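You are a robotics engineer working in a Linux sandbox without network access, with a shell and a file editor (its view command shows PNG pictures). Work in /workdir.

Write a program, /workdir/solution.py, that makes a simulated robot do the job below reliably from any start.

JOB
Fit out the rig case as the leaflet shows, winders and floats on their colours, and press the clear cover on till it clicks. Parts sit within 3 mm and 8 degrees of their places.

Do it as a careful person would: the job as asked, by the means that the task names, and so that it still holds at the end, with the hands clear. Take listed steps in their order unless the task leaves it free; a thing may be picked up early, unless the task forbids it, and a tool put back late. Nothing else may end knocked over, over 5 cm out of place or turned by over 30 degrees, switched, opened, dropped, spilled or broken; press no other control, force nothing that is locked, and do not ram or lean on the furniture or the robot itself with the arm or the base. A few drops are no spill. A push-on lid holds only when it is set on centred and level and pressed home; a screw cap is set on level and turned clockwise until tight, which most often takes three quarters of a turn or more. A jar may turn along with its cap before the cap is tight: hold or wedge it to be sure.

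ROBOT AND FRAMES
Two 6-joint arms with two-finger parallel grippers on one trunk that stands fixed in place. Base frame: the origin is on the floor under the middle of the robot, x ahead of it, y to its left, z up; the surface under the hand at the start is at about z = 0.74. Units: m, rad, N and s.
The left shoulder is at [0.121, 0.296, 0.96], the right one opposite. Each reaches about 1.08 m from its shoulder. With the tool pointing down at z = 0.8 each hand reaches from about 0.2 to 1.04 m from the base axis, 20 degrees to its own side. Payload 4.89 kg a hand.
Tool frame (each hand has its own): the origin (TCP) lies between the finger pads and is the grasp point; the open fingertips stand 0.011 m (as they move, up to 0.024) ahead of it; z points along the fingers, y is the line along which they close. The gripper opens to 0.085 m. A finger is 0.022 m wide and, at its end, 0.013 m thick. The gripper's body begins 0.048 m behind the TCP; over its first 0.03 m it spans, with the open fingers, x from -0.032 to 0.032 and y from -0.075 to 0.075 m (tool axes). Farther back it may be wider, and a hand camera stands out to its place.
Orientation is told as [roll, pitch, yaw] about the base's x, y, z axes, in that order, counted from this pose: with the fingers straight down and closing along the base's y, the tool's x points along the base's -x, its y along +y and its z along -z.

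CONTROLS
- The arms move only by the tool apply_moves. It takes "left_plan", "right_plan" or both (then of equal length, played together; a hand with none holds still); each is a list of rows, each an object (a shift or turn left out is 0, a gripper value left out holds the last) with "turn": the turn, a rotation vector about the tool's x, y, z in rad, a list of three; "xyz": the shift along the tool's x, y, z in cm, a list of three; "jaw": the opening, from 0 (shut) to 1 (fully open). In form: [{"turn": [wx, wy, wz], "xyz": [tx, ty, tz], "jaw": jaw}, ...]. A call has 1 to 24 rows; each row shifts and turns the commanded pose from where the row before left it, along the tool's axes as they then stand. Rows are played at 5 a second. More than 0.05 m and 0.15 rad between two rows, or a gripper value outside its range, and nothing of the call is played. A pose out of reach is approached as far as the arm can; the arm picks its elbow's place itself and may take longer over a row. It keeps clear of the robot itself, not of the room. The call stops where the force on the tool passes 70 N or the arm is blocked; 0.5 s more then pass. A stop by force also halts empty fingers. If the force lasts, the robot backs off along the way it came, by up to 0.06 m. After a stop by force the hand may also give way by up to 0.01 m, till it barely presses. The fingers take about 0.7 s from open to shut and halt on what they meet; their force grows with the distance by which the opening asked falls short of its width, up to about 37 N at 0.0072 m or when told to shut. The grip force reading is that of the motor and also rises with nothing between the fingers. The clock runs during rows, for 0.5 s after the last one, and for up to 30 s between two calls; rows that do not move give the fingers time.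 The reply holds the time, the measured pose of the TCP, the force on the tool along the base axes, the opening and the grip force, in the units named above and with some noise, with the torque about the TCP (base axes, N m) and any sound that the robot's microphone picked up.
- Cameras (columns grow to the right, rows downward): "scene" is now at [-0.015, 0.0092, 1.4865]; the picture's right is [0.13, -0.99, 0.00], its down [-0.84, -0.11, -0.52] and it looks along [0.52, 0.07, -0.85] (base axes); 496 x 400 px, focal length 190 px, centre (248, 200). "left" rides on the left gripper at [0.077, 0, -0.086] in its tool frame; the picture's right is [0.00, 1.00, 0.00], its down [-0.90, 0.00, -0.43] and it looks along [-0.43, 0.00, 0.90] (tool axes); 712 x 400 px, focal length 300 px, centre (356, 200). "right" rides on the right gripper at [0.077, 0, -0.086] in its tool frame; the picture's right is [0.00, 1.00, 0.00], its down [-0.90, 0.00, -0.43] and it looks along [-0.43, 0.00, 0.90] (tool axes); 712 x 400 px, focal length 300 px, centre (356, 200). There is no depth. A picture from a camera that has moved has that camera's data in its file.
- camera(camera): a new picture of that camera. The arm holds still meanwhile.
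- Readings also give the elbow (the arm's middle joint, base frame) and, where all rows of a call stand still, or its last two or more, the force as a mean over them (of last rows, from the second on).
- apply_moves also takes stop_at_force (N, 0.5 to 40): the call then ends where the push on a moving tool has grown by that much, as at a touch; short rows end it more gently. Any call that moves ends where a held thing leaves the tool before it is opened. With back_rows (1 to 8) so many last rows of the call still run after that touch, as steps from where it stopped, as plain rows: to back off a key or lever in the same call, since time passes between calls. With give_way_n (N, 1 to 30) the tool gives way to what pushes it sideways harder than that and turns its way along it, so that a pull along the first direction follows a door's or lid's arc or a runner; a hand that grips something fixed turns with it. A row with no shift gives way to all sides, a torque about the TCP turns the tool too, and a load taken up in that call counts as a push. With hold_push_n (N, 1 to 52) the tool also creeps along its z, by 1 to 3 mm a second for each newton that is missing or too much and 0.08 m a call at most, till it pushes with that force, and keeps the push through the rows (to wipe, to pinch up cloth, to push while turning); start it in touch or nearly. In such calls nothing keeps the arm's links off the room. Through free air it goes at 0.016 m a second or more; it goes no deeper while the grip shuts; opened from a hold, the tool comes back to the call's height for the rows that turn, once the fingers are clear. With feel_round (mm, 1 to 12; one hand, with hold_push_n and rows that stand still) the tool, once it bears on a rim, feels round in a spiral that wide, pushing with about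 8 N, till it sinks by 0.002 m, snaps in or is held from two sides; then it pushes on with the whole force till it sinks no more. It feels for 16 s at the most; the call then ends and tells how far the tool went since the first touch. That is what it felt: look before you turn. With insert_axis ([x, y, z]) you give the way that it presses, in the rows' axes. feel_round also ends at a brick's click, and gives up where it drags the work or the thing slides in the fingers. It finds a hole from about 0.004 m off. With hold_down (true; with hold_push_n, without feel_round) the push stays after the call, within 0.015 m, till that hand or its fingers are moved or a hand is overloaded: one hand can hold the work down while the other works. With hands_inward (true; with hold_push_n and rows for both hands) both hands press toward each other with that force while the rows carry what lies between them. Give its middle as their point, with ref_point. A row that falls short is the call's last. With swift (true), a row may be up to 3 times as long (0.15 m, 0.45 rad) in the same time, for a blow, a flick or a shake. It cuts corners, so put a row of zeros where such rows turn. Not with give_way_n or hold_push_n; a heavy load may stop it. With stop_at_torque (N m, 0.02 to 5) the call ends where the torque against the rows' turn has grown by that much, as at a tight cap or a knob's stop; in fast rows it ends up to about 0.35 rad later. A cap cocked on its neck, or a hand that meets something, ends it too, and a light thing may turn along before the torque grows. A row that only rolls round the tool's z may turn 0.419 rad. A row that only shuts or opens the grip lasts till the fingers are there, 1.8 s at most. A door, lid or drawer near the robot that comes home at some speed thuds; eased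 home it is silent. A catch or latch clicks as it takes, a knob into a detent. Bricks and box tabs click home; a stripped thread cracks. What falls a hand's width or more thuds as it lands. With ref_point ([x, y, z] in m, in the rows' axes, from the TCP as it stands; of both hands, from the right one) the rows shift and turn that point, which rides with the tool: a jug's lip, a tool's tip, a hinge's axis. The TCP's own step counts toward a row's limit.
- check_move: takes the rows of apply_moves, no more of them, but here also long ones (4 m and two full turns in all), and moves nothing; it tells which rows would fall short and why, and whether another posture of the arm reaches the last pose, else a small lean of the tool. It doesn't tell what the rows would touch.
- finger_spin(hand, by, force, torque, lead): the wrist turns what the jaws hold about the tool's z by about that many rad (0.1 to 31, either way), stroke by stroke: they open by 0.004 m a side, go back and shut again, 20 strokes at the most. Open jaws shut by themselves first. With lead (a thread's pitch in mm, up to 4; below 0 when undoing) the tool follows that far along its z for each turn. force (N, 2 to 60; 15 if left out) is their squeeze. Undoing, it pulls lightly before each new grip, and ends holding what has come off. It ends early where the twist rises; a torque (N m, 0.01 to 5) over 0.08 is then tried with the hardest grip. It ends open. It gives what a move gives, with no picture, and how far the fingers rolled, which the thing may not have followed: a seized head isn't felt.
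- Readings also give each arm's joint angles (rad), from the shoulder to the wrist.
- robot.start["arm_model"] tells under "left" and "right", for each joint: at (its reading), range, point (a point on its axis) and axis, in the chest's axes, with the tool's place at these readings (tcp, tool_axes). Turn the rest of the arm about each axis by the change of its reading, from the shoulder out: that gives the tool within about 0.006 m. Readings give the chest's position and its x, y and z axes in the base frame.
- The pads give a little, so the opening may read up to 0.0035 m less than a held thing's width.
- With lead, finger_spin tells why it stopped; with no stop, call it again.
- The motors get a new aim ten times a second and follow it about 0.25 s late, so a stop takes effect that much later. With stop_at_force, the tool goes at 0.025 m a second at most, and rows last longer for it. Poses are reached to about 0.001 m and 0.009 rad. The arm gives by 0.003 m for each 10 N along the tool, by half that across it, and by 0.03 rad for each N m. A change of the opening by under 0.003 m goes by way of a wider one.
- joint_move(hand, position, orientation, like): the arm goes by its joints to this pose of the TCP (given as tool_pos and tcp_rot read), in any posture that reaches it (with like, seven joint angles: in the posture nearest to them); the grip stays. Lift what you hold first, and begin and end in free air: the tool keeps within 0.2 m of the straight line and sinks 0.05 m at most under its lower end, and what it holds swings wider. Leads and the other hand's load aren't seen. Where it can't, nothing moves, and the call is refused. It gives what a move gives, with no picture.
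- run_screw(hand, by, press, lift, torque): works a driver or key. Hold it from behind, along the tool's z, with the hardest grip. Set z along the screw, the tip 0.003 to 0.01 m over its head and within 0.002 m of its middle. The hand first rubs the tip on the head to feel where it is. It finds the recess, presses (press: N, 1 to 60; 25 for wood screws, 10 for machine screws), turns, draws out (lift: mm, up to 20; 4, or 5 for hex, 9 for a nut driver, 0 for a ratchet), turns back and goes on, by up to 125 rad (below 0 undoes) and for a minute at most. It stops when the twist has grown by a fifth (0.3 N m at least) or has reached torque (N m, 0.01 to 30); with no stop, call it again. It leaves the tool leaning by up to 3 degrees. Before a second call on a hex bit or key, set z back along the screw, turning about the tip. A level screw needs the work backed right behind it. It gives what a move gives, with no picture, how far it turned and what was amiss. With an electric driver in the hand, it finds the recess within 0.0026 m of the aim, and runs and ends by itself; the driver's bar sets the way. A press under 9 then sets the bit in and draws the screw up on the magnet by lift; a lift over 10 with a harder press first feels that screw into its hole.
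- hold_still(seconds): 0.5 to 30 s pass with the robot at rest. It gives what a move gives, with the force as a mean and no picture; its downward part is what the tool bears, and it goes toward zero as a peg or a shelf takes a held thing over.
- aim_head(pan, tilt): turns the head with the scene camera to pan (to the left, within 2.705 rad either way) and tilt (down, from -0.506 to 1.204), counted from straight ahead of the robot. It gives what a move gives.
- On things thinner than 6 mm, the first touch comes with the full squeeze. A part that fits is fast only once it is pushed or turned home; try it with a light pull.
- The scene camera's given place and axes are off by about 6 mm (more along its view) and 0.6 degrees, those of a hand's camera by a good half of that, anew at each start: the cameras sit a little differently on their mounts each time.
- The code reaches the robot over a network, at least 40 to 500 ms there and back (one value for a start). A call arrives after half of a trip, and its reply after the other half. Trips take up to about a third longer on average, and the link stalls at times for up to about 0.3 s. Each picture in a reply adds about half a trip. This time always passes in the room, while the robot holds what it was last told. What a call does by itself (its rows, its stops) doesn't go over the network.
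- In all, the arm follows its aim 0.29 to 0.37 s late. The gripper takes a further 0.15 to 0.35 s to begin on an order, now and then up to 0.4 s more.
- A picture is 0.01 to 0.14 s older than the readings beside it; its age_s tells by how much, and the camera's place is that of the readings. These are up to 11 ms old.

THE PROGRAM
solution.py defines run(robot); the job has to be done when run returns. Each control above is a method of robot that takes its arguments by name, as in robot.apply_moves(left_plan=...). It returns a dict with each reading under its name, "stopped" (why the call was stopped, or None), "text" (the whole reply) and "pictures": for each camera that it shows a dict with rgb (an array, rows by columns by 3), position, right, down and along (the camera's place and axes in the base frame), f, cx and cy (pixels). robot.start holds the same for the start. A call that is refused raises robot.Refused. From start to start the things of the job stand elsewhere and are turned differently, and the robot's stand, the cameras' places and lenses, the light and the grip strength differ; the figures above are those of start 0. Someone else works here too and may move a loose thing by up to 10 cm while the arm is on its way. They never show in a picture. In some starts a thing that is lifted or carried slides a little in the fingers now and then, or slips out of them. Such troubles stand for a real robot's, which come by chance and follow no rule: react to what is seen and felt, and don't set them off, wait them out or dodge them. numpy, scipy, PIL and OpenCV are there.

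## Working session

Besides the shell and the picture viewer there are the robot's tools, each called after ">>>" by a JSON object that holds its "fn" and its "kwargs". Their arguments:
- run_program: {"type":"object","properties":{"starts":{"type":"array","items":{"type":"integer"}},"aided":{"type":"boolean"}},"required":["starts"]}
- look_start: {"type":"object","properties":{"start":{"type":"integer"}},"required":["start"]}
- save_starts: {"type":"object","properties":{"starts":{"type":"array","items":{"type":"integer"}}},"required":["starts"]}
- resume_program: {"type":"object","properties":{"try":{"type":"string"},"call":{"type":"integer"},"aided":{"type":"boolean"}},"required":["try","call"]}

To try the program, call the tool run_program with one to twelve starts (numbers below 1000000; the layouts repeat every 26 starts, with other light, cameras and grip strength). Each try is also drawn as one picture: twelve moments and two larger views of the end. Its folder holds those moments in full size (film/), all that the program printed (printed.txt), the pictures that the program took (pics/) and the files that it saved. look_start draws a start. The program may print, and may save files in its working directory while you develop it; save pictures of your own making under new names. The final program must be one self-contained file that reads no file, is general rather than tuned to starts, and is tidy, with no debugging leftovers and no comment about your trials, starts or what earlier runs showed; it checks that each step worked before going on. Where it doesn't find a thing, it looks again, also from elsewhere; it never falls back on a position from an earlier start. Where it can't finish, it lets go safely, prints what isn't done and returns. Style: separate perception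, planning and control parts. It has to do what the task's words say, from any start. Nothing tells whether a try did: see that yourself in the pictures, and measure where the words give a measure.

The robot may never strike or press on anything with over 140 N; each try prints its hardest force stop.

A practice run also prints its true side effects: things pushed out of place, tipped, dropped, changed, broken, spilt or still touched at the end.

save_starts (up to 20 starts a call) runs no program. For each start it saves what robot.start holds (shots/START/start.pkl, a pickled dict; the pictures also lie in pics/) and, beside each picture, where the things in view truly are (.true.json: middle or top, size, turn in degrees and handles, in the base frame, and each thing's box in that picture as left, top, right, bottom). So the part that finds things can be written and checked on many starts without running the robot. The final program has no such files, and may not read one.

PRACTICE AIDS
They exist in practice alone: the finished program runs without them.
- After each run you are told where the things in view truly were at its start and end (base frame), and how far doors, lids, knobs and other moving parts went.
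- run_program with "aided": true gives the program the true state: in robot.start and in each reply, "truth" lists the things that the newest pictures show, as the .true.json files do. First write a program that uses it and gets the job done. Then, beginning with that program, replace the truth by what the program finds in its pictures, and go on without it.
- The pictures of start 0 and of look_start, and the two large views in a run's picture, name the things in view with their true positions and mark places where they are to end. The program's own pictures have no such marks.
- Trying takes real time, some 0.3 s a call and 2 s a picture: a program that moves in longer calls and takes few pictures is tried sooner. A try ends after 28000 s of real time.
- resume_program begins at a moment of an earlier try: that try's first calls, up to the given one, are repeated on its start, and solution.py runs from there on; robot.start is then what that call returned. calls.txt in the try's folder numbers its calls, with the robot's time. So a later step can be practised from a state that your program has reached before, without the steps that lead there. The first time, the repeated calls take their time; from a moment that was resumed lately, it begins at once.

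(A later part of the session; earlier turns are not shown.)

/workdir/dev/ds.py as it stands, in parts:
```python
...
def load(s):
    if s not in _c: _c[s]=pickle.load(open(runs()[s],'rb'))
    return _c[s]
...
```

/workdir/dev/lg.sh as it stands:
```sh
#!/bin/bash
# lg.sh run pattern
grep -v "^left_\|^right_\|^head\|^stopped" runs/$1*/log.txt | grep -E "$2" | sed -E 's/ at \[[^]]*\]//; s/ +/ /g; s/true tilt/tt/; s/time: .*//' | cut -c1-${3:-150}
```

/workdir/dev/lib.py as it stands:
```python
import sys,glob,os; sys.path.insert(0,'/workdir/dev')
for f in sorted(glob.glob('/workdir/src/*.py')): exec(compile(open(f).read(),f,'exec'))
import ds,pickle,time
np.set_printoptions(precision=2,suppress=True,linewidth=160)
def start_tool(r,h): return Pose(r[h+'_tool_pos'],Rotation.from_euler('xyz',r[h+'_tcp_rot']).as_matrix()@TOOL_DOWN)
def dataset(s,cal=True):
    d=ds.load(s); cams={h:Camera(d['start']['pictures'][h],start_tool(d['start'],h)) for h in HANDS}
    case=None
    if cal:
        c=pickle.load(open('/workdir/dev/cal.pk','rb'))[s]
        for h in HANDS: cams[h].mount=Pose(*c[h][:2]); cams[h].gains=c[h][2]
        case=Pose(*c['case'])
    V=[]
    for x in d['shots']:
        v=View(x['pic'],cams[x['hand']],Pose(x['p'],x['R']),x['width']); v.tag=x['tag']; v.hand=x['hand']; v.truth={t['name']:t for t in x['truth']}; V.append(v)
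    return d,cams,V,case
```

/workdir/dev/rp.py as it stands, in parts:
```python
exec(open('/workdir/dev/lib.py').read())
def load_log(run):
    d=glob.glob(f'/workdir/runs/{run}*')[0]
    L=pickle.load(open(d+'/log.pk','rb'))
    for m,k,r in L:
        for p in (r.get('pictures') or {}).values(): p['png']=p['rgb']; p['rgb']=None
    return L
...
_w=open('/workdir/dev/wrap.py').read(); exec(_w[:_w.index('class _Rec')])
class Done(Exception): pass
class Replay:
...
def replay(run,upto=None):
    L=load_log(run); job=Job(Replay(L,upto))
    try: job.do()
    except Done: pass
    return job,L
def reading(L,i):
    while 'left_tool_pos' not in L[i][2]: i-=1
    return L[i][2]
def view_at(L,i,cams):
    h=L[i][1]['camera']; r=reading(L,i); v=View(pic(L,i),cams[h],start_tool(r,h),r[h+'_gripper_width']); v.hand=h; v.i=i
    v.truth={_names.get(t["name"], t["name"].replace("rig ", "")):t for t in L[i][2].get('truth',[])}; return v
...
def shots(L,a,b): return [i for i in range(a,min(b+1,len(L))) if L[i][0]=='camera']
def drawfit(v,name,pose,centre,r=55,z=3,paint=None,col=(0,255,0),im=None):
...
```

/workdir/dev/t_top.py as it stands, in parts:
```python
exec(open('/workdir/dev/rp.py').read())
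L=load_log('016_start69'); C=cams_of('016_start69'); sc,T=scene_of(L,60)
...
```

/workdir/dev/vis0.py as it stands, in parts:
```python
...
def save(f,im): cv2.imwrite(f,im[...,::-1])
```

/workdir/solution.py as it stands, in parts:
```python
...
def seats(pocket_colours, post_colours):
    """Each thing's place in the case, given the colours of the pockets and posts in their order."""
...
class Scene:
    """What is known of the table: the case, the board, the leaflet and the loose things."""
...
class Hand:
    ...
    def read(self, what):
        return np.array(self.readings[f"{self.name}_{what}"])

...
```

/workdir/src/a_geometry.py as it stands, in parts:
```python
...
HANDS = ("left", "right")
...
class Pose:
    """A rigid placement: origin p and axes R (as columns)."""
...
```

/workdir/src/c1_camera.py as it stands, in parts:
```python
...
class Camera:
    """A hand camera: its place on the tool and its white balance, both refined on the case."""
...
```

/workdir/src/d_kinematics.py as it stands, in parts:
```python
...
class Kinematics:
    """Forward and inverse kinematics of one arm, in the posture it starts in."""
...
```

```bash
cd /workdir; dev/lg.sh 020_start52 "." 130 | grep -v "survey\|case case" | head -90
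```

```text
case [np.float64(0.56), np.float64(0.55)]
calibrated right 6 0.93
calibrated left 6 0.91
 [77] examine long divider 0.77 tilt 0.0 yaw -89.9 | err [ 0.1 -0.4 0.2] tt 0 yaw -90.0
 plan left 3.6 0.0 refused 0
 [83] confirm long divider 0.98 tilt 0.0 yaw -90.0 | err [ 0. -0.4 5.4] tt 0 yaw -90.0
 width 0.004 0.004 29.9
 [86] gripped long divider 0.00 tilt 0.1 yaw -89.9 | err [-0.5 -0.3 0.2] tt 1 yaw -90.0
 [89] DROP lift long divider
 [91] lost long divider 0.00 tilt 177.7 yaw 90.1 | err [ 27.2 -0.1 120.8] tt 116 yaw -89.0
long divider: it slipped out of the fingers
 [98] examine long divider 0.74 tilt 116.3 yaw -88.6 | err [ 0.1 -13.5 0.2] tt 116 yaw -89.0
 plan right 11.7 6.5132741228718345 refused 0
 [106] confirm long divider 0.90 tilt 116.3 yaw -88.6 | err [ 0. -11.8 -0.7] tt 116 yaw -89.0
 width 0.04 0.03999585579329244 33.8
 [110] gripped long divider 0.00 tilt 116.4 yaw 91.0 | err [ -0.1 -14.3 0.2] tt 116 yaw -88.0
 [116] meeting long divider 0.00 tilt 34.0 yaw 10.5 | err [14.1 2.6 1.7] tt 146 yaw 11.0
 handover 0.0037 [ 0.4 -0.7 1.4] [ 0.6 -0.7 -0.7]
 [127] DROP way long divider
 [129] lost long divider 0.00 tilt 170.7 yaw 92.3 | err [-68.3 -3.7 133.7] tt 91 yaw -69.0
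long divider: it slipped out of the fingers
 [136] examine long divider 0.07 tilt 2.6 yaw -88.3 | err [-66.3 -0.5 9.1] tt 91 yaw -69.0
 [160] sighted long divider 0.91 tilt 92.2 yaw -68.9 | err [-0.4 0.7 0.2] tt 91 yaw -69.0
 [166] examine long divider 0.86 tilt 92.2 yaw -68.8 | err [-0.1 -0. 0.5] tt 91 yaw -69.0
 plan left 9.0 2.0 refused 0
 [172] confirm long divider 0.97 tilt 92.2 yaw -68.9 | err [-0. 0.4 -0.2] tt 91 yaw -69.0
 width 0.0 0.042 24.6
long divider: the grip had the wrong width
 [185] examine long divider 0.85 tilt 90.8 yaw -68.7 | err [ 0.6 -0.2 0.1] tt 91 yaw -69.0
 plan left 8.9 2.0 refused 0
 [191] confirm long divider 0.98 tilt 90.8 yaw -68.7 | err [ 0.4 -0.2 0.2] tt 91 yaw -69.0
 width 0.0418 0.042 33.7
 [195] gripped long divider 0.00 tilt 89.4 yaw -68.7 | err [0.1 0.1 0.2] tt 91 yaw -69.0
 [202] meeting long divider 0.00 tilt 45.2 yaw 179.9 | err [-0.2 1. 1. ] tt 135 yaw 180.0
 handover 0.0038 [ 0.2 0.6 -0.4] [-0.1 0.1 -0.1]
 [213] DROP way long divider
 [215] lost long divider 0.00 tilt 177.0 yaw -87.6 | err [ 1.3 -32.1 102.8] tt 175 yaw 91.0
long divider: it slipped out of the fingers
 [223] examine long divider 0.77 tilt 4.9 yaw -89.1 | err [ 0.1 -0.6 0.2] tt 175 yaw 91.0
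 plan right 3.7 0.0 refused 0
 [229] confirm long divider 0.96 tilt 4.9 yaw -89.0 | err [ 0.1 -0.3 4.8] tt 175 yaw 91.0
 width 0.0041 0.004 30.0
 [234] gripped long divider 0.00 tilt 4.9 yaw 90.9 | err [ 0.3 -0.7 -0.9] tt 175 yaw 91.0
 [237] DROP case long divider
 [239] lost long divider 0.00 tilt 179.5 yaw -90.9 | err [ 1.3 7. 104.6] tt 175 yaw 88.0
long divider: it slipped out of the fingers
 [246] examine long divider 0.60 tilt 4.6 yaw 87.5 | err [-0.2 0.6 0.9] tt 175 yaw 88.0
 plan right 3.7 0.0 refused 0
 [252] confirm long divider 0.66 tilt 4.6 yaw 87.6 | err [-0.2 1. 5.6] tt 175 yaw 88.0
 width 0.004 0.004 30.1
 [255] gripped long divider 0.00 tilt 4.6 yaw 87.5 | err [0.4 0.6 0.8] tt 175 yaw 88.0
 [258] held long divider 0.00 tilt 0.2 yaw 87.6 | err [-0.3 0.4 0.1] tt 180 yaw 88.0
 [260] held long divider 0.00 tilt 0.2 yaw 87.6 | err [0.4 0.5 0.2] tt 180 yaw 88.0
 thread False [0. 0. 0.] [ 0.13 -0.77 0.38] [-0.2 1.2 -0.2]
 [268] seated? long divider 0.74 tilt 0.0 yaw -92.2 | err [-0.5 0.5 0. ] tt 180 yaw 88.0
 [274] examine short divider 0.64 tilt 0.0 yaw -88.2 | err [-0.1 0.5 0.3] tt 0 yaw -88.0
 plan right 3.5 0.0 refused 0
 [280] confirm short divider 0.84 tilt 0.0 yaw -87.9 | err [-0. 0.9 -0.3] tt 0 yaw -88.0
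 width 0.0039 0.004 29.6
 [283] gripped short divider 0.00 tilt 0.0 yaw 91.8 | err [-0.2 0.5 0.3] tt 0 yaw -88.0
 [286] DROP lift short divider
 [287] SOUND thud
 [288] lost short divider 0.00 tilt 178.4 yaw -87.0 | err [ 38.4 -11.4 132.7] tt 104 yaw -77.0
short divider: it slipped out of the fingers
 [296] examine short divider 0.81 tilt 110.0 yaw -77.1 | err [-0.5 -0.6 1.2] tt 104 yaw -77.0
short divider: the fingers can't get at it
 [306] seated? long divider 0.54 tilt 0.0 yaw -92.2 | err [-0.4 0.5 -0. ] tt 180 yaw 88.0
 [314] examine short divider 0.87 tilt 110.0 yaw -77.2 | err [-0.5 -0.4 1.4] tt 104 yaw -77.0
short divider: the fingers can't get at it
 [324] seated? long divider 0.53 tilt 0.0 yaw -92.1 | err [-0.5 0.3 0. ] tt 180 yaw 88.0
 [332] examine short divider 0.90 tilt 110.0 yaw -76.9 | err [-0.3 -0.2 0.7] tt 104 yaw -77.0
short divider: the fingers can't get at it
 [342] seated? long divider 0.52 tilt 0.0 yaw -92.1 | err [-0.4 0.6 0. ] tt 180 yaw 88.0
Not in place: short divider, red winder, orange winder, yellow winder, green winder, blue winder, tub, small sinker, medium sinker
 cpu 105
```

View /workdir/runs/020_start52/film.png

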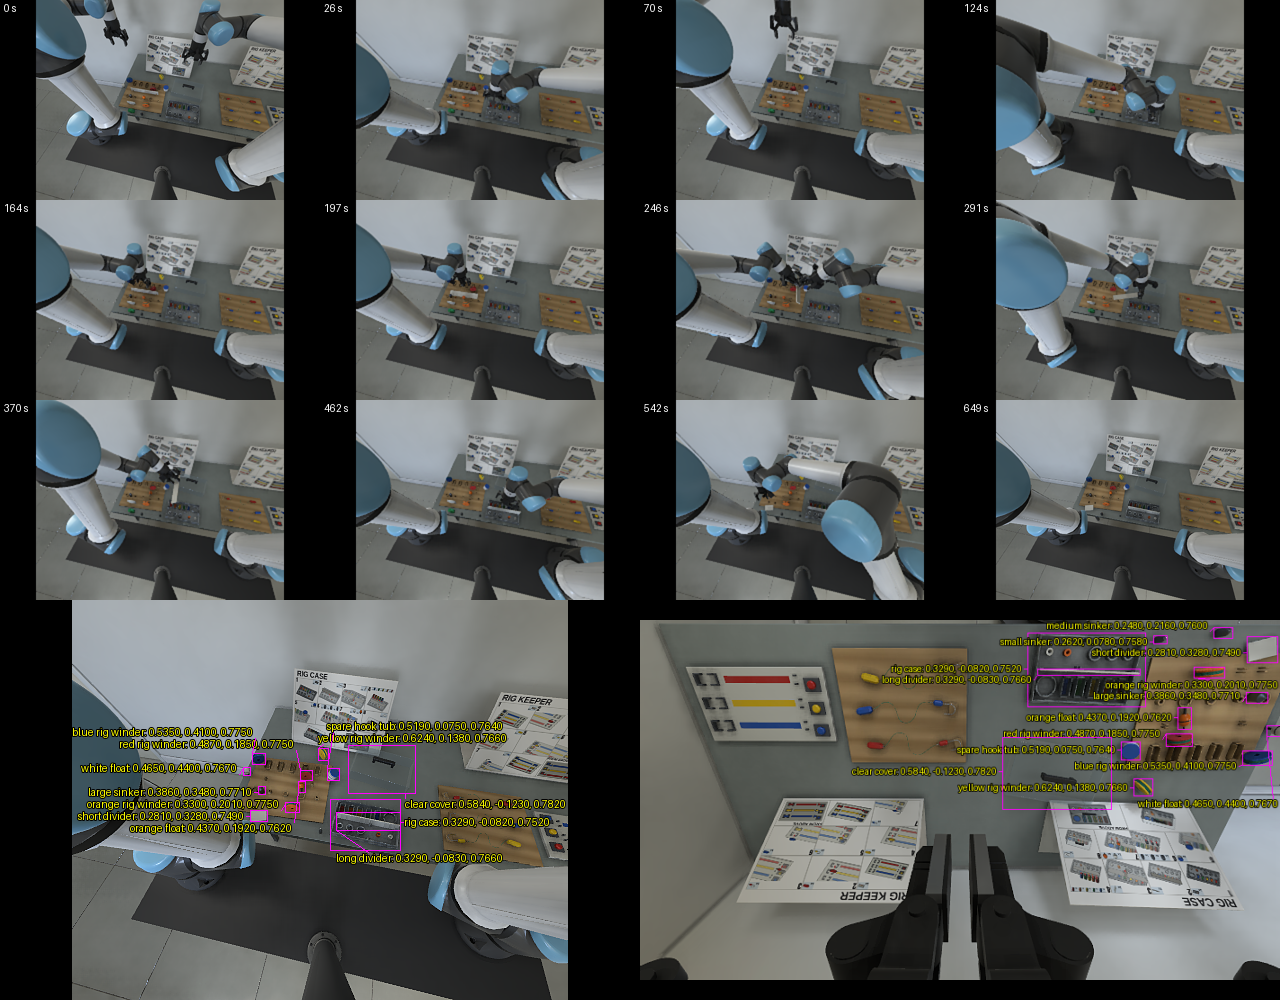

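```bash
cd /workdir; dev/lg.sh 020_start92 "." 125 | grep -v "survey\|case case\|confirm\|^long\|held\|^ca" | head -90
```

```text
 [81] examine long divider 0.77 tilt 0.0 yaw -89.9 | err [-0.1 -0.1 -0.1] tt 0 yaw -90.0
 plan left 3.4 0.0 refused 0
 width 0.0039 0.004 16.9
 [90] gripped long divider 0.00 tilt 0.0 yaw -89.9 | err [ 0.1 -0.2 -0.2] tt 0 yaw -90.0
 [93] DROP lift long divider
 [95] lost long divider 0.00 tilt 178.9 yaw 88.0 | err [-26. 1.7 131.4] tt 90 yaw -90.0
 [102] examine long divider 0.79 tilt 90.0 yaw -90.2 | err [-0.2 -0. -0. ] tt 90 yaw -90.0
 plan right 8.6 2.5 refused 0
 width 0.0418 0.042 19.5
 [113] gripped long divider 0.00 tilt 89.7 yaw 89.9 | err [ 0.2 -0. -0.1] tt 90 yaw -90.0
 [119] meeting long divider 0.00 tilt 45.0 yaw 0.3 | err [ 0.2 0.8 -0.1] tt 135 yaw -180.0
 handover 0.0041 [-0.3 0.3 0. ] [-0.8 0.8 0.1]
 [129] DROP way long divider
 [131] lost long divider 0.00 tilt 177.8 yaw 88.0 | err [-44. 5.1 129. ] tt 90 yaw 97.0
 [139] examine long divider 0.55 tilt 94.3 yaw 97.3 | err [-2.2 15.4 2. ] tt 90 yaw 97.0
 plan right 7.7 2.0 refused 0
 width 0.0421 0.042 19.7
 [151] gripped long divider 0.00 tilt 85.7 yaw 97.4 | err [-2.5 15.3 2.2] tt 90 yaw 97.0
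 [157] meeting long divider 0.00 tilt 45.1 yaw 0.2 | err [15.8 -0.9 0.3] tt 50 yaw -1.0
 handover 0.0048 [-0.1 0.5 0.5] [ 0.1 0.6 -1.4]
 [167] DROP way long divider
 [168] SOUND thud
 [169] lost long divider 0.00 tilt 179.7 yaw 89.9 | err [ 0.1 -16.4 109.9] tt 0 yaw -90.0
 [177] examine long divider 0.82 tilt 0.0 yaw -90.0 | err [0.3 0.2 0.1] tt 0 yaw -90.0
 plan left 3.4 0.0 refused 0
 width 0.0038 0.004 15.8
 [189] gripped long divider 0.00 tilt 0.0 yaw -90.0 | err [0.2 0.2 0.1] tt 0 yaw -90.0
 [192] DROP case long divider
 [194] lost long divider 0.00 tilt 177.8 yaw 100.9 | err [ 22.6 5. 117.3] tt 90 yaw -80.0
 [201] examine long divider 0.81 tilt 90.5 yaw -80.2 | err [0.4 0.1 1. ] tt 90 yaw -80.0
 plan right 8.9 2.0 refused 0
 width 0.0 0.042 9.9
 [221] examine long divider 0.84 tilt 90.2 yaw -83.5 | err [-0.1 0.1 1.1] tt 90 yaw -83.0
 plan right 8.7 2.0 refused 0
 width 0.0 0.042 10.2
 [239] examine long divider 0.91 tilt 90.2 yaw -86.4 | err [0.3 0.2 1.1] tt 90 yaw -86.0
 plan right 8.7 2.0 refused 0
 [248] STOP stopped in row 1 (right hand): the force on the tool passed its limit at 70 N (the readings are from after the st
 width 0.0261 0.042 0.0
 [257] examine long divider 0.90 tilt 90.2 yaw -88.0 | err [-0.3 -0.5 1.3] tt 90 yaw -88.0
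 plan right 8.7 2.0 refused 0
 width 0.0002 0.042 9.7
 [276] examine long divider 0.71 tilt 89.8 yaw 86.6 | err [ 0.1 -2.2 1. ] tt 90 yaw -93.0
 plan right 8.2 2.0 refused 0
 [285] STOP stopped in row 1 (right hand): the force on the tool passed its limit at 70 N (the readings are from after the st
 width 0.0108 0.042 0.1
 [294] examine short divider 0.62 tilt 0.0 yaw -89.9 | err [-0.3 0.2 0.5] tt 0 yaw -90.0
 plan right 7.6 0.8 refused 0
 width 0.0039 0.004 16.6
 [303] gripped short divider 0.00 tilt 0.0 yaw 90.1 | err [-0.3 0.2 0.5] tt 0 yaw -90.0
 [306] DROP lift short divider
 [308] lost short divider 0.00 tilt 159.3 yaw -89.0 | err [-28.1 26.2 134.9] tt 90 yaw -64.0
short divider: it slipped out of the fingers
 [316] examine short divider 0.74 tilt 96.2 yaw -63.9 | err [0.5 0.3 2.8] tt 90 yaw -64.0
short divider: the fingers can't get at it
 [332] examine long divider 0.64 tilt 90.3 yaw 85.5 | err [0.7 9. 1.2] tt 90 yaw -95.0
 plan right 7.6 2.0 refused 0
 width 0.0 0.042 16.5
 [350] examine long divider 0.83 tilt 89.7 yaw 83.0 | err [0. 0.6 0.5] tt 91 yaw -97.0
 plan right 7.4 2.0 refused 0
 width 0.0 0.042 10.3
 [369] examine long divider 0.60 tilt 89.6 yaw 83.4 | err [0.9 8.5 1.2] tt 90 yaw -97.0
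 plan right 7.3 2.0 refused 0
 width 0.0421 0.042 19.8
 [379] gripped long divider 0.00 tilt 90.4 yaw 83.4 | err [1.4 8.4 1.3] tt 90 yaw -97.0
 [385] meeting long divider 0.00 tilt 45.0 yaw 0.3 | err [ 8.8 -1.1 0.3] tt 45 yaw -180.0
 handover 0.0041 [ 0.6 0.6 -0.2] [-0.4 0.1 -0.3]
 thread False [0. 0. 0.] [-0.13 0.33 8.27] [-0.6 -0.3 1.7]
 thread False [ 0.22 -1.18 0. ] [ 0.15 -0.49 8.17] [ 0.1 -1.1 0.9]
 thread False [1.18 0.22 0. ] [-0.01 0.31 8.17] [-0.1 0.6 0.3]
 thread False [-0.22 1.18 0. ] [ 0.5 -0.05 8.27] [ 0.1 -0.2 1.3]
 thread False [-1.18 -0.22 0. ] [ 0.05 -0.14 8.27] [ 1. -0.4 0. ]
 [420] seated? long divider 0.78 tilt 0.0 yaw -79.5 | err [ 2.1 -8.8 -10. ] tt 5 yaw 101.0
 [426] examine short divider 0.85 tilt 90.0 yaw -63.5 | err [ 0.3 0.4 -0. ] tt 90 yaw -64.0
short divider: the fingers can't get at it
 [436] seated? long divider 0.25 tilt 0.0 yaw -79.1 | err [ 1.1 -9. -10. ] tt 5 yaw 101.0
 [442] examine long divider 0.71 tilt 5.0 yaw -79.3 | err [-0.1 -0. 0.3] tt 5 yaw 101.0
 [448] examine long divider 0.76 tilt 5.0 yaw -79.3 | err [ 0. 0.2 -0. ] tt 5 yaw 101.0
 plan left 3.5 0.0 refused 0
 width 0.0041 0.004 15.6
 [457] gripped long divider 0.00 tilt 5.0 yaw -79.3 | err [ 0.3 0.3 -0. ] tt 5 yaw 101.0
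 thread False [0. 0. 0.] [-0.17 0.36 0.2 ] [-0.5 -0.4 0.7]
 [467] seated? long divider 0.99 tilt 0.0 yaw -79.1 | err [ 0.4 -0.2 0. ] tt 0 yaw 101.0
 [473] examine short divider 0.77 tilt 90.0 yaw -63.6 | err [0.2 0.4 0.6] tt 90 yaw -64.0
short divider: the fingers can't get at it
 [483] seated? long divider 0.59 tilt 0.0 yaw -79.1 | err [ 0.1 -0. -0. ] tt 0 yaw 101.0
Not in place: short divider, red winder, orange winder, yellow winder, green winder, blue winder, tub, small sinker, medium s
 cpu 135
```

```bash
cd /workdir; sed -n '/def scene_of/,$p' dev/rp.py; for r in 29 33; do dev/lg.sh 020_start$r "." 125 | grep -v "survey\|case case\|confirm\|^long\|held\|^ca\|plan\|handover\|lost\|SOUND\|gripped\|meeting" | sed 's/divider//' | head -70; done
```

```text
def scene_of(L,i,without=()):
    T={}
    for m,k,r in L[:i+1]:
        for t in r.get('truth') or []: T[_names.get(t["name"], t["name"].replace("rig ", ""))]=t
    sc=Scene(); lp=lambda t:level_pose(*t['centre'][:2],TABLE,np.radians(t['yaw']))
    sc.case=lp(T['case']); sc.board=lp(T['case parts board'])
    return sc,T
 [76] examine long  0.75 tilt 0.0 yaw -90.0 | err [-0. 0.2 -0.2] tt 0 yaw -90.0
 width 0.0038 0.004 33.8
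 [89] DROP lift long 
 [98] examine long  0.78 tilt 90.0 yaw -89.9 | err [ 0.3 -0.3 -0. ] tt 90 yaw -90.0
 [105] examine orange float 0.75 tilt 2.1 yaw -1.3 | err [-0.5 0.4 2.5] tt 0 yaw 146.0
 moving aside orange float
 width 0.0248 0.025 37.7
 set down False [0.21 0.17 2.57]
 [127] examine long  0.68 tilt 90.0 yaw -89.9 | err [ 0.4 -0.4 0.2] tt 90 yaw -90.0
 width 0.0421 0.042 37.7
 [157] DROP way long 
 [166] examine long  0.79 tilt 90.0 yaw -85.6 | err [-0. 0.2 -0. ] tt 90 yaw 94.0
 [173] examine tub 0.79 tilt 1.0 yaw 2.6 | err [-0.2 -0. 0.8] tt 0 yaw -58.0
 moving aside tub
 width 0.0412 0.042 37.4
 set down False [-0.17 0.16 1.3 ]
 [195] examine long  0.76 tilt 90.0 yaw -85.6 | err [-0.3 -0.1 0.6] tt 90 yaw 94.0
 width 0.0002 0.042 27.9
 [217] examine long  0.71 tilt 90.0 yaw -83.2 | err [-0.1 -0.1 0. ] tt 90 yaw 97.0
 width 0.0 0.042 28.1
 [236] examine long  0.69 tilt 90.0 yaw -80.8 | err [-0.4 -0.1 0. ] tt 90 yaw 99.0
 width 0.0003 0.042 28.2
 [255] examine long  0.76 tilt 90.0 yaw -78.7 | err [-0. 0.6 -0. ] tt 90 yaw 101.0
 width 0.0424 0.042 36.8
 [281] DROP way long 
 [290] examine long  0.84 tilt 4.6 yaw -85.3 | err [-0.3 0.1 0.7] tt 5 yaw -85.0
 width 0.0041 0.004 33.9
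 [302] DROP case long 
 [311] examine short  0.67 tilt 0.0 yaw -85.1 | err [0.2 0.2 0.9] tt 0 yaw -85.0
 width 0.004 0.004 33.9
 [325] DROP lift short 
short : it slipped out of the fingers
 [335] examine short  0.93 tilt 89.9 yaw 1.2 | err [-0.4 0.7 0.4] tt 90 yaw -179.0
 width 0.0418 0.042 37.5
 [363] DROP way short 
short : it slipped out of the fingers
 [372] examine short  0.86 tilt 83.9 yaw 13.6 | err [-0.3 0.8 0.6] tt 91 yaw 14.0
short : the fingers can't get at it
 [388] examine long  0.58 tilt 4.8 yaw -87.2 | err [-0.3 9.9 1. ] tt 5 yaw -87.0
 width 0.0041 0.004 33.9
 thread False [0. 0. 0.] [-0.32 -0.3 17.44] [-0.1 0.2 -0.9]
 thread False [ 0.1 -1.2 0. ] [ 0.98 -0.11 17.34] [0.4 0.3 0.1]
 thread False [ 0.1 -1.2 0. ] [ 0.18 -0.11 16.54] [0.1 0.3 0.3]
 thread False [1.2 0.1 0. ] [ 0.39 -0.3 16.94] [ 0.6 1. -0.5]
 thread False [-0.1 1.2 0. ] [-0.22 1.2 15.34] [ 0.2 -0.6 0.7]
 thread False [-1.2 -0.1 0. ] [ 0.38 -0.91 15.64] [0.2 0.2 0.8]
 thread False [ 1.75 -1.49 0. ] [ 0.43 0.18 15.64] [-0.2 0. 0.5]
 thread False [-1.75 1.49 0. ] [-0.76 -0.99 16.24] [ 1. 0.3 -0.6]
 thread False [1.49 1.75 0. ] [ 0.4 0.24 14.34] [-0.7 0.2 -0.1]
 thread False [-1.49 -1.75 0. ] [ 0.97 0.65 14.44] [ 0.5 -1.1 0.8]
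 thread False [ 0.19 -2.29 0. ] [-0.11 0.19 13.44] [-0.6 -0.8 -0.7]
 thread False [-0.19 2.29 0. ] [ 0.07 -0.7 13.64] [-0.7 -0.3 1.1]
 thread False [2.29 0.19 0. ] [ 0.49 -0.99 12.74] [-0.9 0.9 1.6]
 thread False [-2.29 -0.19 0. ] [ 0.37 0.99 12.24] [ 0. 0.1 -0.2]
 thread False [0. 0. 0.] [-0.4 0.22 2.2 ] [0. 0.7 0.6]
 [478] examine long  0.69 tilt 5.2 yaw 93.1 | err [0.1 0.9 0.4] tt 5 yaw -87.0
 width 0.0039 0.004 34.6
 thread False [0. 0. 0.] [ 0.18 0.36 19.89] [-0.7 0.3 -0.3]
 thread False [ 0.1 -1.2 0. ] [-0.12 -0.45 4.39] [ 0.3 -0.4 0.2]
 thread False [1.2 0.1 0. ] [-0.31 -0.34 4.49] [0.1 0.9 0.4]
 thread False [-0.1 1.2 0. ] [-0.22 -0.34 4.49] [-0.3 1.1 0.2]
 thread False [-1.2 -0.1 0. ] [-1.12 -0.14 4.69] [0.1 0. 0.7]
 thread False [ 1.75 -1.49 0. ] [-0.07 -0.15 4.49] [-0.1 0.6 1.3]
 [522] seated? long  0.78 tilt 0.0 yaw -85.0 | err [-0.3 0.2 0. ] tt 0 yaw -85.0
 [528] examine short  0.91 tilt 83.9 yaw 13.6 | err [ 0. 0.5 -0.2] tt 91 yaw 14.0
short : the fingers can't get at it
 [538] seated? long  0.66 tilt 0.0 yaw -85.0 | err [-0.2 0.1 -0. ] tt 0 yaw -85.0
 [544] examine short  0.89 tilt 83.9 yaw 13.6 | err [-0.2 0.4 0. ] tt 91 yaw 14.0
short : the fingers can't get at it
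 [554] seated? long  0.66 tilt 0.0 yaw -85.0 | err [-0.2 0.2 -0. ] tt 0 yaw -85.0
 [77] examine long  0.75 tilt 0.0 yaw -89.9 | err [-0.1 -0.2 0.3] tt 0 yaw -90.0
 width 0.0041 0.004 21.0
 [89] DROP lift long 
 [98] examine long  0.76 tilt 0.0 yaw 84.9 | err [-0.3 -0.3 0.6] tt 0 yaw -95.0
 width 0.0038 0.004 21.6
 [110] DROP way long 
 [119] examine long  0.76 tilt 1.2 yaw -84.9 | err [ 0.5 -0.7 0.3] tt 0 yaw -85.0
 width 0.0039 0.004 21.3
 [131] DROP way long 
 [140] examine long  0.76 tilt 82.4 yaw -75.7 | err [0.4 1. 1.3] tt 96 yaw -76.0
 width 0.0 0.042 15.0
 [161] examine long  0.88 tilt 93.2 yaw -65.8 | err [-0.5 -0.3 0.4] tt 88 yaw -66.0
 width 0.0419 0.042 24.4
 [186] DROP case long 
 [195] examine long  0.85 tilt 90.5 yaw 83.3 | err [ 0.4 0. -0.2] tt 90 yaw 83.0
 width 0.0423 0.042 25.1
 thread False [0. 0. 0.] [ 0.17 -0.21 4.86] [ 0.2 -0.5 0.2]
 thread False [ 0.11 -1.2 0. ] [ 0.96 -0.21 5.06] [-0.1 -0.7 0.1]
 thread False [ 0.11 -1.2 0. ] [0.96 0.39 4.96] [ 0.5 -0.3 1.3]
 thread False [1.2 0.11 0. ] [0.07 0.78 4.96] [-0.1 -0.8 0.3]
 thread False [-0.11 1.2 0. ] [-0.02 -0.5 4.86] [ 0.1 -0.3 -0.3]
 [247] seated? long  0.86 tilt 0.0 yaw -84.4 | err [-0.1 0.3 0. ] tt 0 yaw -85.0
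 [253] examine short  0.68 tilt 0.0 yaw -90.4 | err [0.1 0.8 0.4] tt 0 yaw -90.0
 width 0.0041 0.004 21.7
 [266] DROP lift short 
short : it slipped out of the fingers
 [275] examine short  0.80 tilt 90.0 yaw 75.7 | err [-0.3 -0.3 -0. ] tt 90 yaw -104.0
 width 0.0637 0.065 24.3
 [303] DROP way short 
short : it slipped out of the fingers
 [313] examine short  0.79 tilt 90.0 yaw 81.9 | err [-0.1 0.4 -0. ] tt 90 yaw 82.0
 width 0.0001 0.042 15.1
short : the grip had the wrong width
 [334] examine short  0.81 tilt 90.0 yaw 79.7 | err [-0.1 0. 0. ] tt 90 yaw 79.0
 width 0.0043 0.042 22.5
short : the grip had the wrong width
 [351] examine short  0.81 tilt 73.0 yaw 74.5 | err [-0.8 -0. 1.9] tt 78 yaw 74.0
 [358] examine tub 0.82 tilt 13.6 yaw -118.5 | err [-0.7 1.7 0.6] tt 15 yaw -130.0
 moving aside tub
 width 0.0426 0.042 25.1
 set down False [ 0.5 -0.35 3.57]
 [381] examine short  0.86 tilt 73.0 yaw 74.4 | err [-0.7 -0. 1.6] tt 78 yaw 74.0
 width 0.0645 0.065 24.7
 [407] DROP lift short 
short : it slipped out of the fingers
 [416] examine short  0.03 tilt 1.5 yaw -89.8 | err [ 84.8 -62.3 19. ] tt 90 yaw -117.0
 [425] sighted short  0.71 tilt 83.3 yaw 63.2 | err [-0.5 1. 1.6] tt 90 yaw -117.0
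 [431] examine short  0.53 tilt 83.3 yaw 62.8 | err [-0.5 1.2 -0.1] tt 90 yaw -117.0
short : the fingers can't get at it
 [441] seated? long  0.57 tilt 0.0 yaw -84.4 | err [-0.3 -0.3 0. ] tt 0 yaw -85.0
 [447] examine short  0.52 tilt 83.3 yaw 62.7 | err [-0.5 1.2 0.4] tt 90 yaw -117.0
short : the fingers can't get at it
 [457] seated? long  0.51 tilt 0.0 yaw -84.4 | err [-0. -0.2 0. ] tt 0 yaw -85.0
 [463] examine short  0.52 tilt 83.3 yaw 62.7 | err [-0.5 1.2 -0.2] tt 90 yaw -117.0
short : the fingers can't get at it
 [473] seated? long  0.56 tilt 0.0 yaw -84.5 | err [-0.2 -0.1 0. ] tt 0 yaw -85.0
Not in place: short , red winder, orange winder, yellow winder, green winder, blue winder, tub, small sinker, medium s
 cpu 116
```

```bash
cd /workdir; cat > dev/dump.py <<'E'
# dump.py RUN : replay with the run's own solution and pickle every examine's views and scene
import sys,os,glob,pickle,copy
run=sys.argv[1]; d=glob.glob(f'/workdir/runs/{run}*')[0]; src=open(sys.argv[2]).read()
_rp=open('/workdir/dev/rp.py').read(); os.chdir(d); _RUN=run
exec(src); exec(_rp[_rp.index('def load_log'):_rp.index('_w=open')]); exec(_rp[_rp.index('class Done'):_rp.index('def reading')])
def plain(sc):
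    f=lambda p: p and (p.p,p.R)
    return dict(case=f(sc.case),board=f(sc.board),leaflet=f(sc.leaflet),poses={k:f(v) for k,v in sc.poses.items()},seats={k:f(v) for k,v in sc.seats.items()},seated=set(sc.seated))
out=[]; _fc=Scene.fit_closely
def fc(self,name,views,guess):
    r=_fc(self,name,views,guess); out.append(dict(i=_T['n'],name=name,scene=plain(self),guess=(guess.p,guess.R),got=(r[0],r[1] and (r[1].p,r[1].R)),truth=_truth.get(name))); return r
Scene.fit_closely=fc
print=lambda *a,**k:None
job,L=replay(_RUN)
pickle.dump(dict(ex=out,cams={h:(c.camera.mount.p,c.camera.mount.R,c.camera.gains) for h,c in job.hands.items()}),open(f'/workdir/dev/ex_{_RUN}.pk','wb'))
sys.stdout.write(f'{_RUN} {len(out)} {_T["n"]} of {len(L)}\n')
E
cp solution.py /tmp/s020.py; (python3 dev/dump.py 020_start52 /tmp/s020.py; python3 dev/dump.py 020_start29 /tmp/s020.py) & (python3 dev/dump.py 020_start92 /tmp/s020.py;  python3 dev/dump.py 020_start33 /tmp/s020.py); wait; sed -n 1,400p src/c1_camera.py | sed -n '/^class Camera/,$p' | head -150
```

```text
020_start52 11 342 of 345
020_start92 18 483 of 486
020_start29 18 554 of 557
020_start33 17 473 of 476
class Camera:
    """A hand camera: its place on the tool and its white balance, both refined on the case."""

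    def __init__(self, picture, tool):
        axes = np.array([picture["right"], picture["down"], picture["along"]]).T
        self.given = tool.inverse() @ Pose(picture["position"], turn(turn_vector(axes)))
        self.mount = self.given
        self.gains = np.ones(3, np.float32)


class View:
    """One picture of a hand camera, with the pose and opening of the hand that took it."""

    def __init__(self, picture, camera, tool, opening):
        self.raw = np.asarray(picture["rgb"])
        self.focal = picture["f"]
        self.middle = np.array([picture["cx"], picture["cy"]]) - 0.5
        self.camera, self.tool, self.opening = camera, tool, opening
        self.maps = {}

    @property
    def pose(self):
        return self.tool @ self.camera.mount

    def rgb(self):
        return self.raw.astype(np.float32) * self.camera.gains

    def brightness(self):
        return np.log(self.raw.max(2).astype(np.float32) + 10)

    def tones(self):
        """Red and blue against green (as logarithms), and brightness against the work surface."""
        smooth = cv2.GaussianBlur(self.rgb, (0, 0), 0.7) + 4
        red, blue = (cv2.GaussianBlur(np.log(smooth[..., k] / smooth[..., 1]), (0, 0), 0.6) for k in (0, 2))
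        value = smooth.max(2)
        table = (PAINTS["table"](red, blue, 1) * self.clear > 0.3)
        surface = table | (PAINTS["wood"](red, blue, 1) * self.clear > 0.5)
        level = np.median(value[surface] if surface.mean() > 0.03 else value[self.clear > 0])
        if table.mean() > 0.08:
            tint = np.clip(np.median(greenness(red, blue)[table]) - TABLE_GREENNESS, -0.015, 0.02)
            red, blue = red + 0.77 * tint, blue + 0.64 * tint
        return red, blue, value / level

    def glints(self):
        """How strongly (0 to 1) a small bright spot shines at or next to each pixel."""
        spots = np.minimum(*(cv2.morphologyEx(self.brightness, cv2.MORPH_TOPHAT, np.ones(line))
                             for line in ((1, 9), (9, 1))))
        return np.clip(cv2.GaussianBlur(cv2.dilate(spots, np.ones((5, 5))), (0, 0), 1) / 0.5, 0, 1)

    def edges(self):
        """How clearly an edge runs through each pixel: cosine and sine of twice its normal's angle."""
        smooth = cv2.GaussianBlur(np.log(self.rgb + 12), (0, 0), 0.7)
        x, y = (cv2.Sobel(smooth, -1, *order) / 8 for order in ((1, 0), (0, 1)))
        doubled = (x * x - y * y).sum(2), 2 * (x * y).sum(2)
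        return [cv2.GaussianBlur(part / (np.hypot(*doubled) + EDGE_STEP ** 2), (0, 0), 0.8) for part in doubled]

    def paint(self, *names):
        """How well (0 to 1) each pixel matches one of these paints."""
        if names not in self.maps:
            self.maps[names] = np.minimum(sum(PAINTS[name](*self.tones) for name in names), 1)
        return self.maps[names]

    def clear(self):
        """1 where the picture isn't taken up by the hand's own fingers."""
        fingers = [self.tool.outward(box_corners(*box)) for box in finger_boxes(self.opening)]
        return 1 - self.covered(fingers, 4)

    def covered(self, bodies, margin):
        """1 in and round the outlines of convex bodies, each given by its corner points."""
        mask = np.zeros(self.raw.shape[:2], np.float32)
        for corners in bodies:
            outline = cv2.convexHull(np.round(self.project(corners)).astype(np.int32))
            cv2.fillConvexPoly(mask, outline, 1)
        return cv2.dilate(mask, np.ones((2 * margin + 1,) * 2, np.uint8))

    def project(self, points):
        local = self.pose.inward(points)
        return self.focal * local[..., :2] / np.maximum(local[..., 2:], 0.01) + self.middle

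    def sample(self, image, pixels):
        """The image's values at the pixels; 0 outside of it."""
        form = pixels.shape[:-1] + image.shape[2:]
        if pixels.size == 0:
            return np.zeros(form, np.float32)
        grid = pixels.astype(np.float32).reshape(-1, *pixels.shape[-2:])
        return cv2.remap(image, grid, None, cv2.INTER_LINEAR).reshape(form)

    def at(self, image, points):
        return self.sample(image, self.project(points))

    def slopes(self, points, normals):
        """How far each point's pixel moves along its normal for a shift of the point."""
        pose = self.pose
        local = pose.inward(points)
        along = -(normals * local[:, :2]).sum(1) / local[:, 2]
        return (np.column_stack([normals, along]) * self.focal / local[:, 2:]) @ pose.R.T


def floor_grid(low, high, height, step):
    """Points of a level grid, indexed by y and x."""
    x, y = np.meshgrid(np.arange(low[0], high[0], step), np.arange(low[1], high[1], step))
    return np.stack([x, y, np.full_like(x, height)], -1)


def best_offsets(strength, offsets, reach, merit=1.0):
    """Place, index and height of each row's best peak, preferring those near the middle."""
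    peaks = np.zeros(strength.shape, bool)
    peaks[:, 1:-1] = (strength[:, 1:-1] >= strength[:, :-2]) & (strength[:, 1:-1] > strength[:, 2:])
    nearness = np.exp(-0.5 * (offsets / (0.8 * reach)) ** 2)
    best = (peaks * np.sqrt(np.maximum(strength, 0)) * merit * nearness).argmax(1)
    index = np.arange(len(best)), best.clip(1, len(offsets) - 2)
    before, peak, after = (strength[index[0], index[1] + k] for k in (-1, 0, 1))
    between = np.clip((before - after) / np.minimum(2 * (before - 2 * peak + after), -1e-6), -1, 1)
    return offsets[best] + between * (offsets[1] - offsets[0]), index, peak * peaks[index]


def robust_step(jacobian, misses, scale, stiffness, strain):
    """Gauss-Newton step on the misses, with springs of this stiffness against the strain."""
    step = np.zeros(jacobian.shape[1])
    for _ in range(4):
        weighted = jacobian.T / (1 + ((misses - jacobian @ step) / scale) ** 2)
        step = np.linalg.solve(weighted @ jacobian + np.diag(stiffness),
                               weighted @ misses - stiffness * strain)
    return step
```

```bash
cd /workdir; sed -n '1,/^class Camera/p' src/c1_camera.py; cat > dev/ex.py <<'E'
exec(open('/workdir/dev/rp.py').read())
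def unplain(d):
    f=lambda p: p and Pose(*p); sc=Scene(); sc.case,sc.board,sc.leaflet=f(d['case']),f(d['board']),f(d['leaflet'])
    sc.poses={k:f(v) for k,v in d['poses'].items()}; sc.seats={k:f(v) for k,v in d['seats'].items()}; sc.seated=set(d['seated']); return sc
def examines(run):
    D=pickle.load(open(f'/workdir/dev/ex_{run}.pk','rb')); L=load_log(run); cams={}
    for h,(p,R,g) in D['cams'].items():
        c=Camera.__new__(Camera); c.mount=c.given=Pose(p,R); c.gains=g; cams[h]=c
    r=L[0][2]; chest=Pose(r["chest position"], np.array(r["chest axes"]).T); arms={h:Kinematics(r["arm_model"][h],chest) for h in HANDS}
    for e in D['ex']:
        idx=shots(L,e['i']-14,e['i'])[-2:]
        e['views']=lambda idx=idx:[view_at(L,i,cams) for i in idx]; e['sc']=unplain(e['scene']); e['guess']=Pose(*e['guess']); e['pose']=e['got'][1] and Pose(*e['got'][1]); e['arms']=arms; e['run']=run; e['L']=L; e['cams']=cams
        yield e
E
cat > /tmp/t.py <<'E'
exec(open('/workdir/dev/ex.py').read())
ims=[]
for run,ii in (('020_start52',(98,296)),('020_start92',(139,316)),('020_start29',(372,388)),('020_start33',(140,431))):
    for e in examines(run):
        if e['i'] in ii:
            for v in e['views']():
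                big='long' in e['name']; ims.append(cv2.resize(drawfit(v,e['name'],e['pose'],e['truth']['centre'],r=190 if big else 80,z=1 if big else 4),(320,320),interpolation=cv2.INTER_AREA))
from PIL import Image
Image.fromarray(np.vstack([np.hstack(ims[k:k+4]) for k in range(0,16,4)])).save('v/a.png')
E
python3 /tmp/t.py
```

```text
# ---------------------------------------------------------------- perception: cameras

TABLE_GREENNESS = 0.04
EDGE_STEP = 0.06
LA, LB, LC, LD = 24, 0.6, 0.0, 1.0


def above(value, limit, width):
    return np.clip((value - limit) / width + 0.5, 0, 1)


def below(value, limit, width):
    return 1 - above(value, limit, width)


def greenness(red, blue):
    return -0.77 * red - 0.64 * blue


def warmth(red, blue):
    return 0.64 * red - 0.77 * blue


def grey(red, blue):
    return below(np.abs(warmth(red, blue) - 0.03), 0.22, 0.1) * below(np.abs(greenness(red, blue)), 0.13, 0.06)


def neutral(red, blue):
    return grey(red, blue) * below(greenness(red, blue), 0.018, 0.022)


PAINTS = {
    "red": lambda r, b, v: above(r, 0.6, 0.3) * above(b + 0.42 * r, 0, 0.15),
    "orange": lambda r, b, v: above(r, 0.47, 0.14) * below(b + 0.42 * r, 0, 0.15),
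    "yellow": lambda r, b, v: below(b, -0.8, 0.25) * below(np.abs(r - 0.13), 0.3, 0.12),
    "green": lambda r, b, v: below(r, -0.4, 0.3) * below(b - 0.5 * r, 0, 0.15),
    "blue": lambda r, b, v: above(b, 0.3, 0.2) * below(r, -0.05, 0.1),
    "line": lambda r, b, v: below(r, -0.4, 0.3) * above(b - 0.5 * r, 0, 0.15) * below(b, 0.2, 0.2),
    "wood": lambda r, b, v: below(np.abs(r - 0.27), 0.15, 0.06) * below(np.abs(b + 0.47), 0.25, 0.08),
    "table": lambda r, b, v: grey(r, b) * above(greenness(r, b), 0.015, 0.015) * below(v, 1.45, 0.2),
    "white": lambda r, b, v: np.maximum(grey(r, b) * above(v, 1.35, 0.3),
                                        grey(r, b) * above(warmth(r, b) - 2 * greenness(r, b), 0.025, 0.05) * above(v, 0.9, 0.3)),
    "pale": lambda r, b, v: neutral(r, b) * above(v, 0.65, 0.3),
    "dull": lambda r, b, v: (below(np.log(v) + 8 * greenness(r, b) + 0.6 * warmth(r, b), -0.24, 0.64)
                             * below(np.hypot(r, b), 0.4, 0.2)),
    "lead": lambda r, b, v: (below(np.log(v) + LA * greenness(r, b) + LB * warmth(r, b), LC, LD)
                             * below(np.hypot(r, b), 0.4, 0.2)),
    "black": lambda r, b, v: below(np.hypot(r, b), 0.5, 0.3) * below(v, 0.62, 0.25),
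}


class Camera:
```

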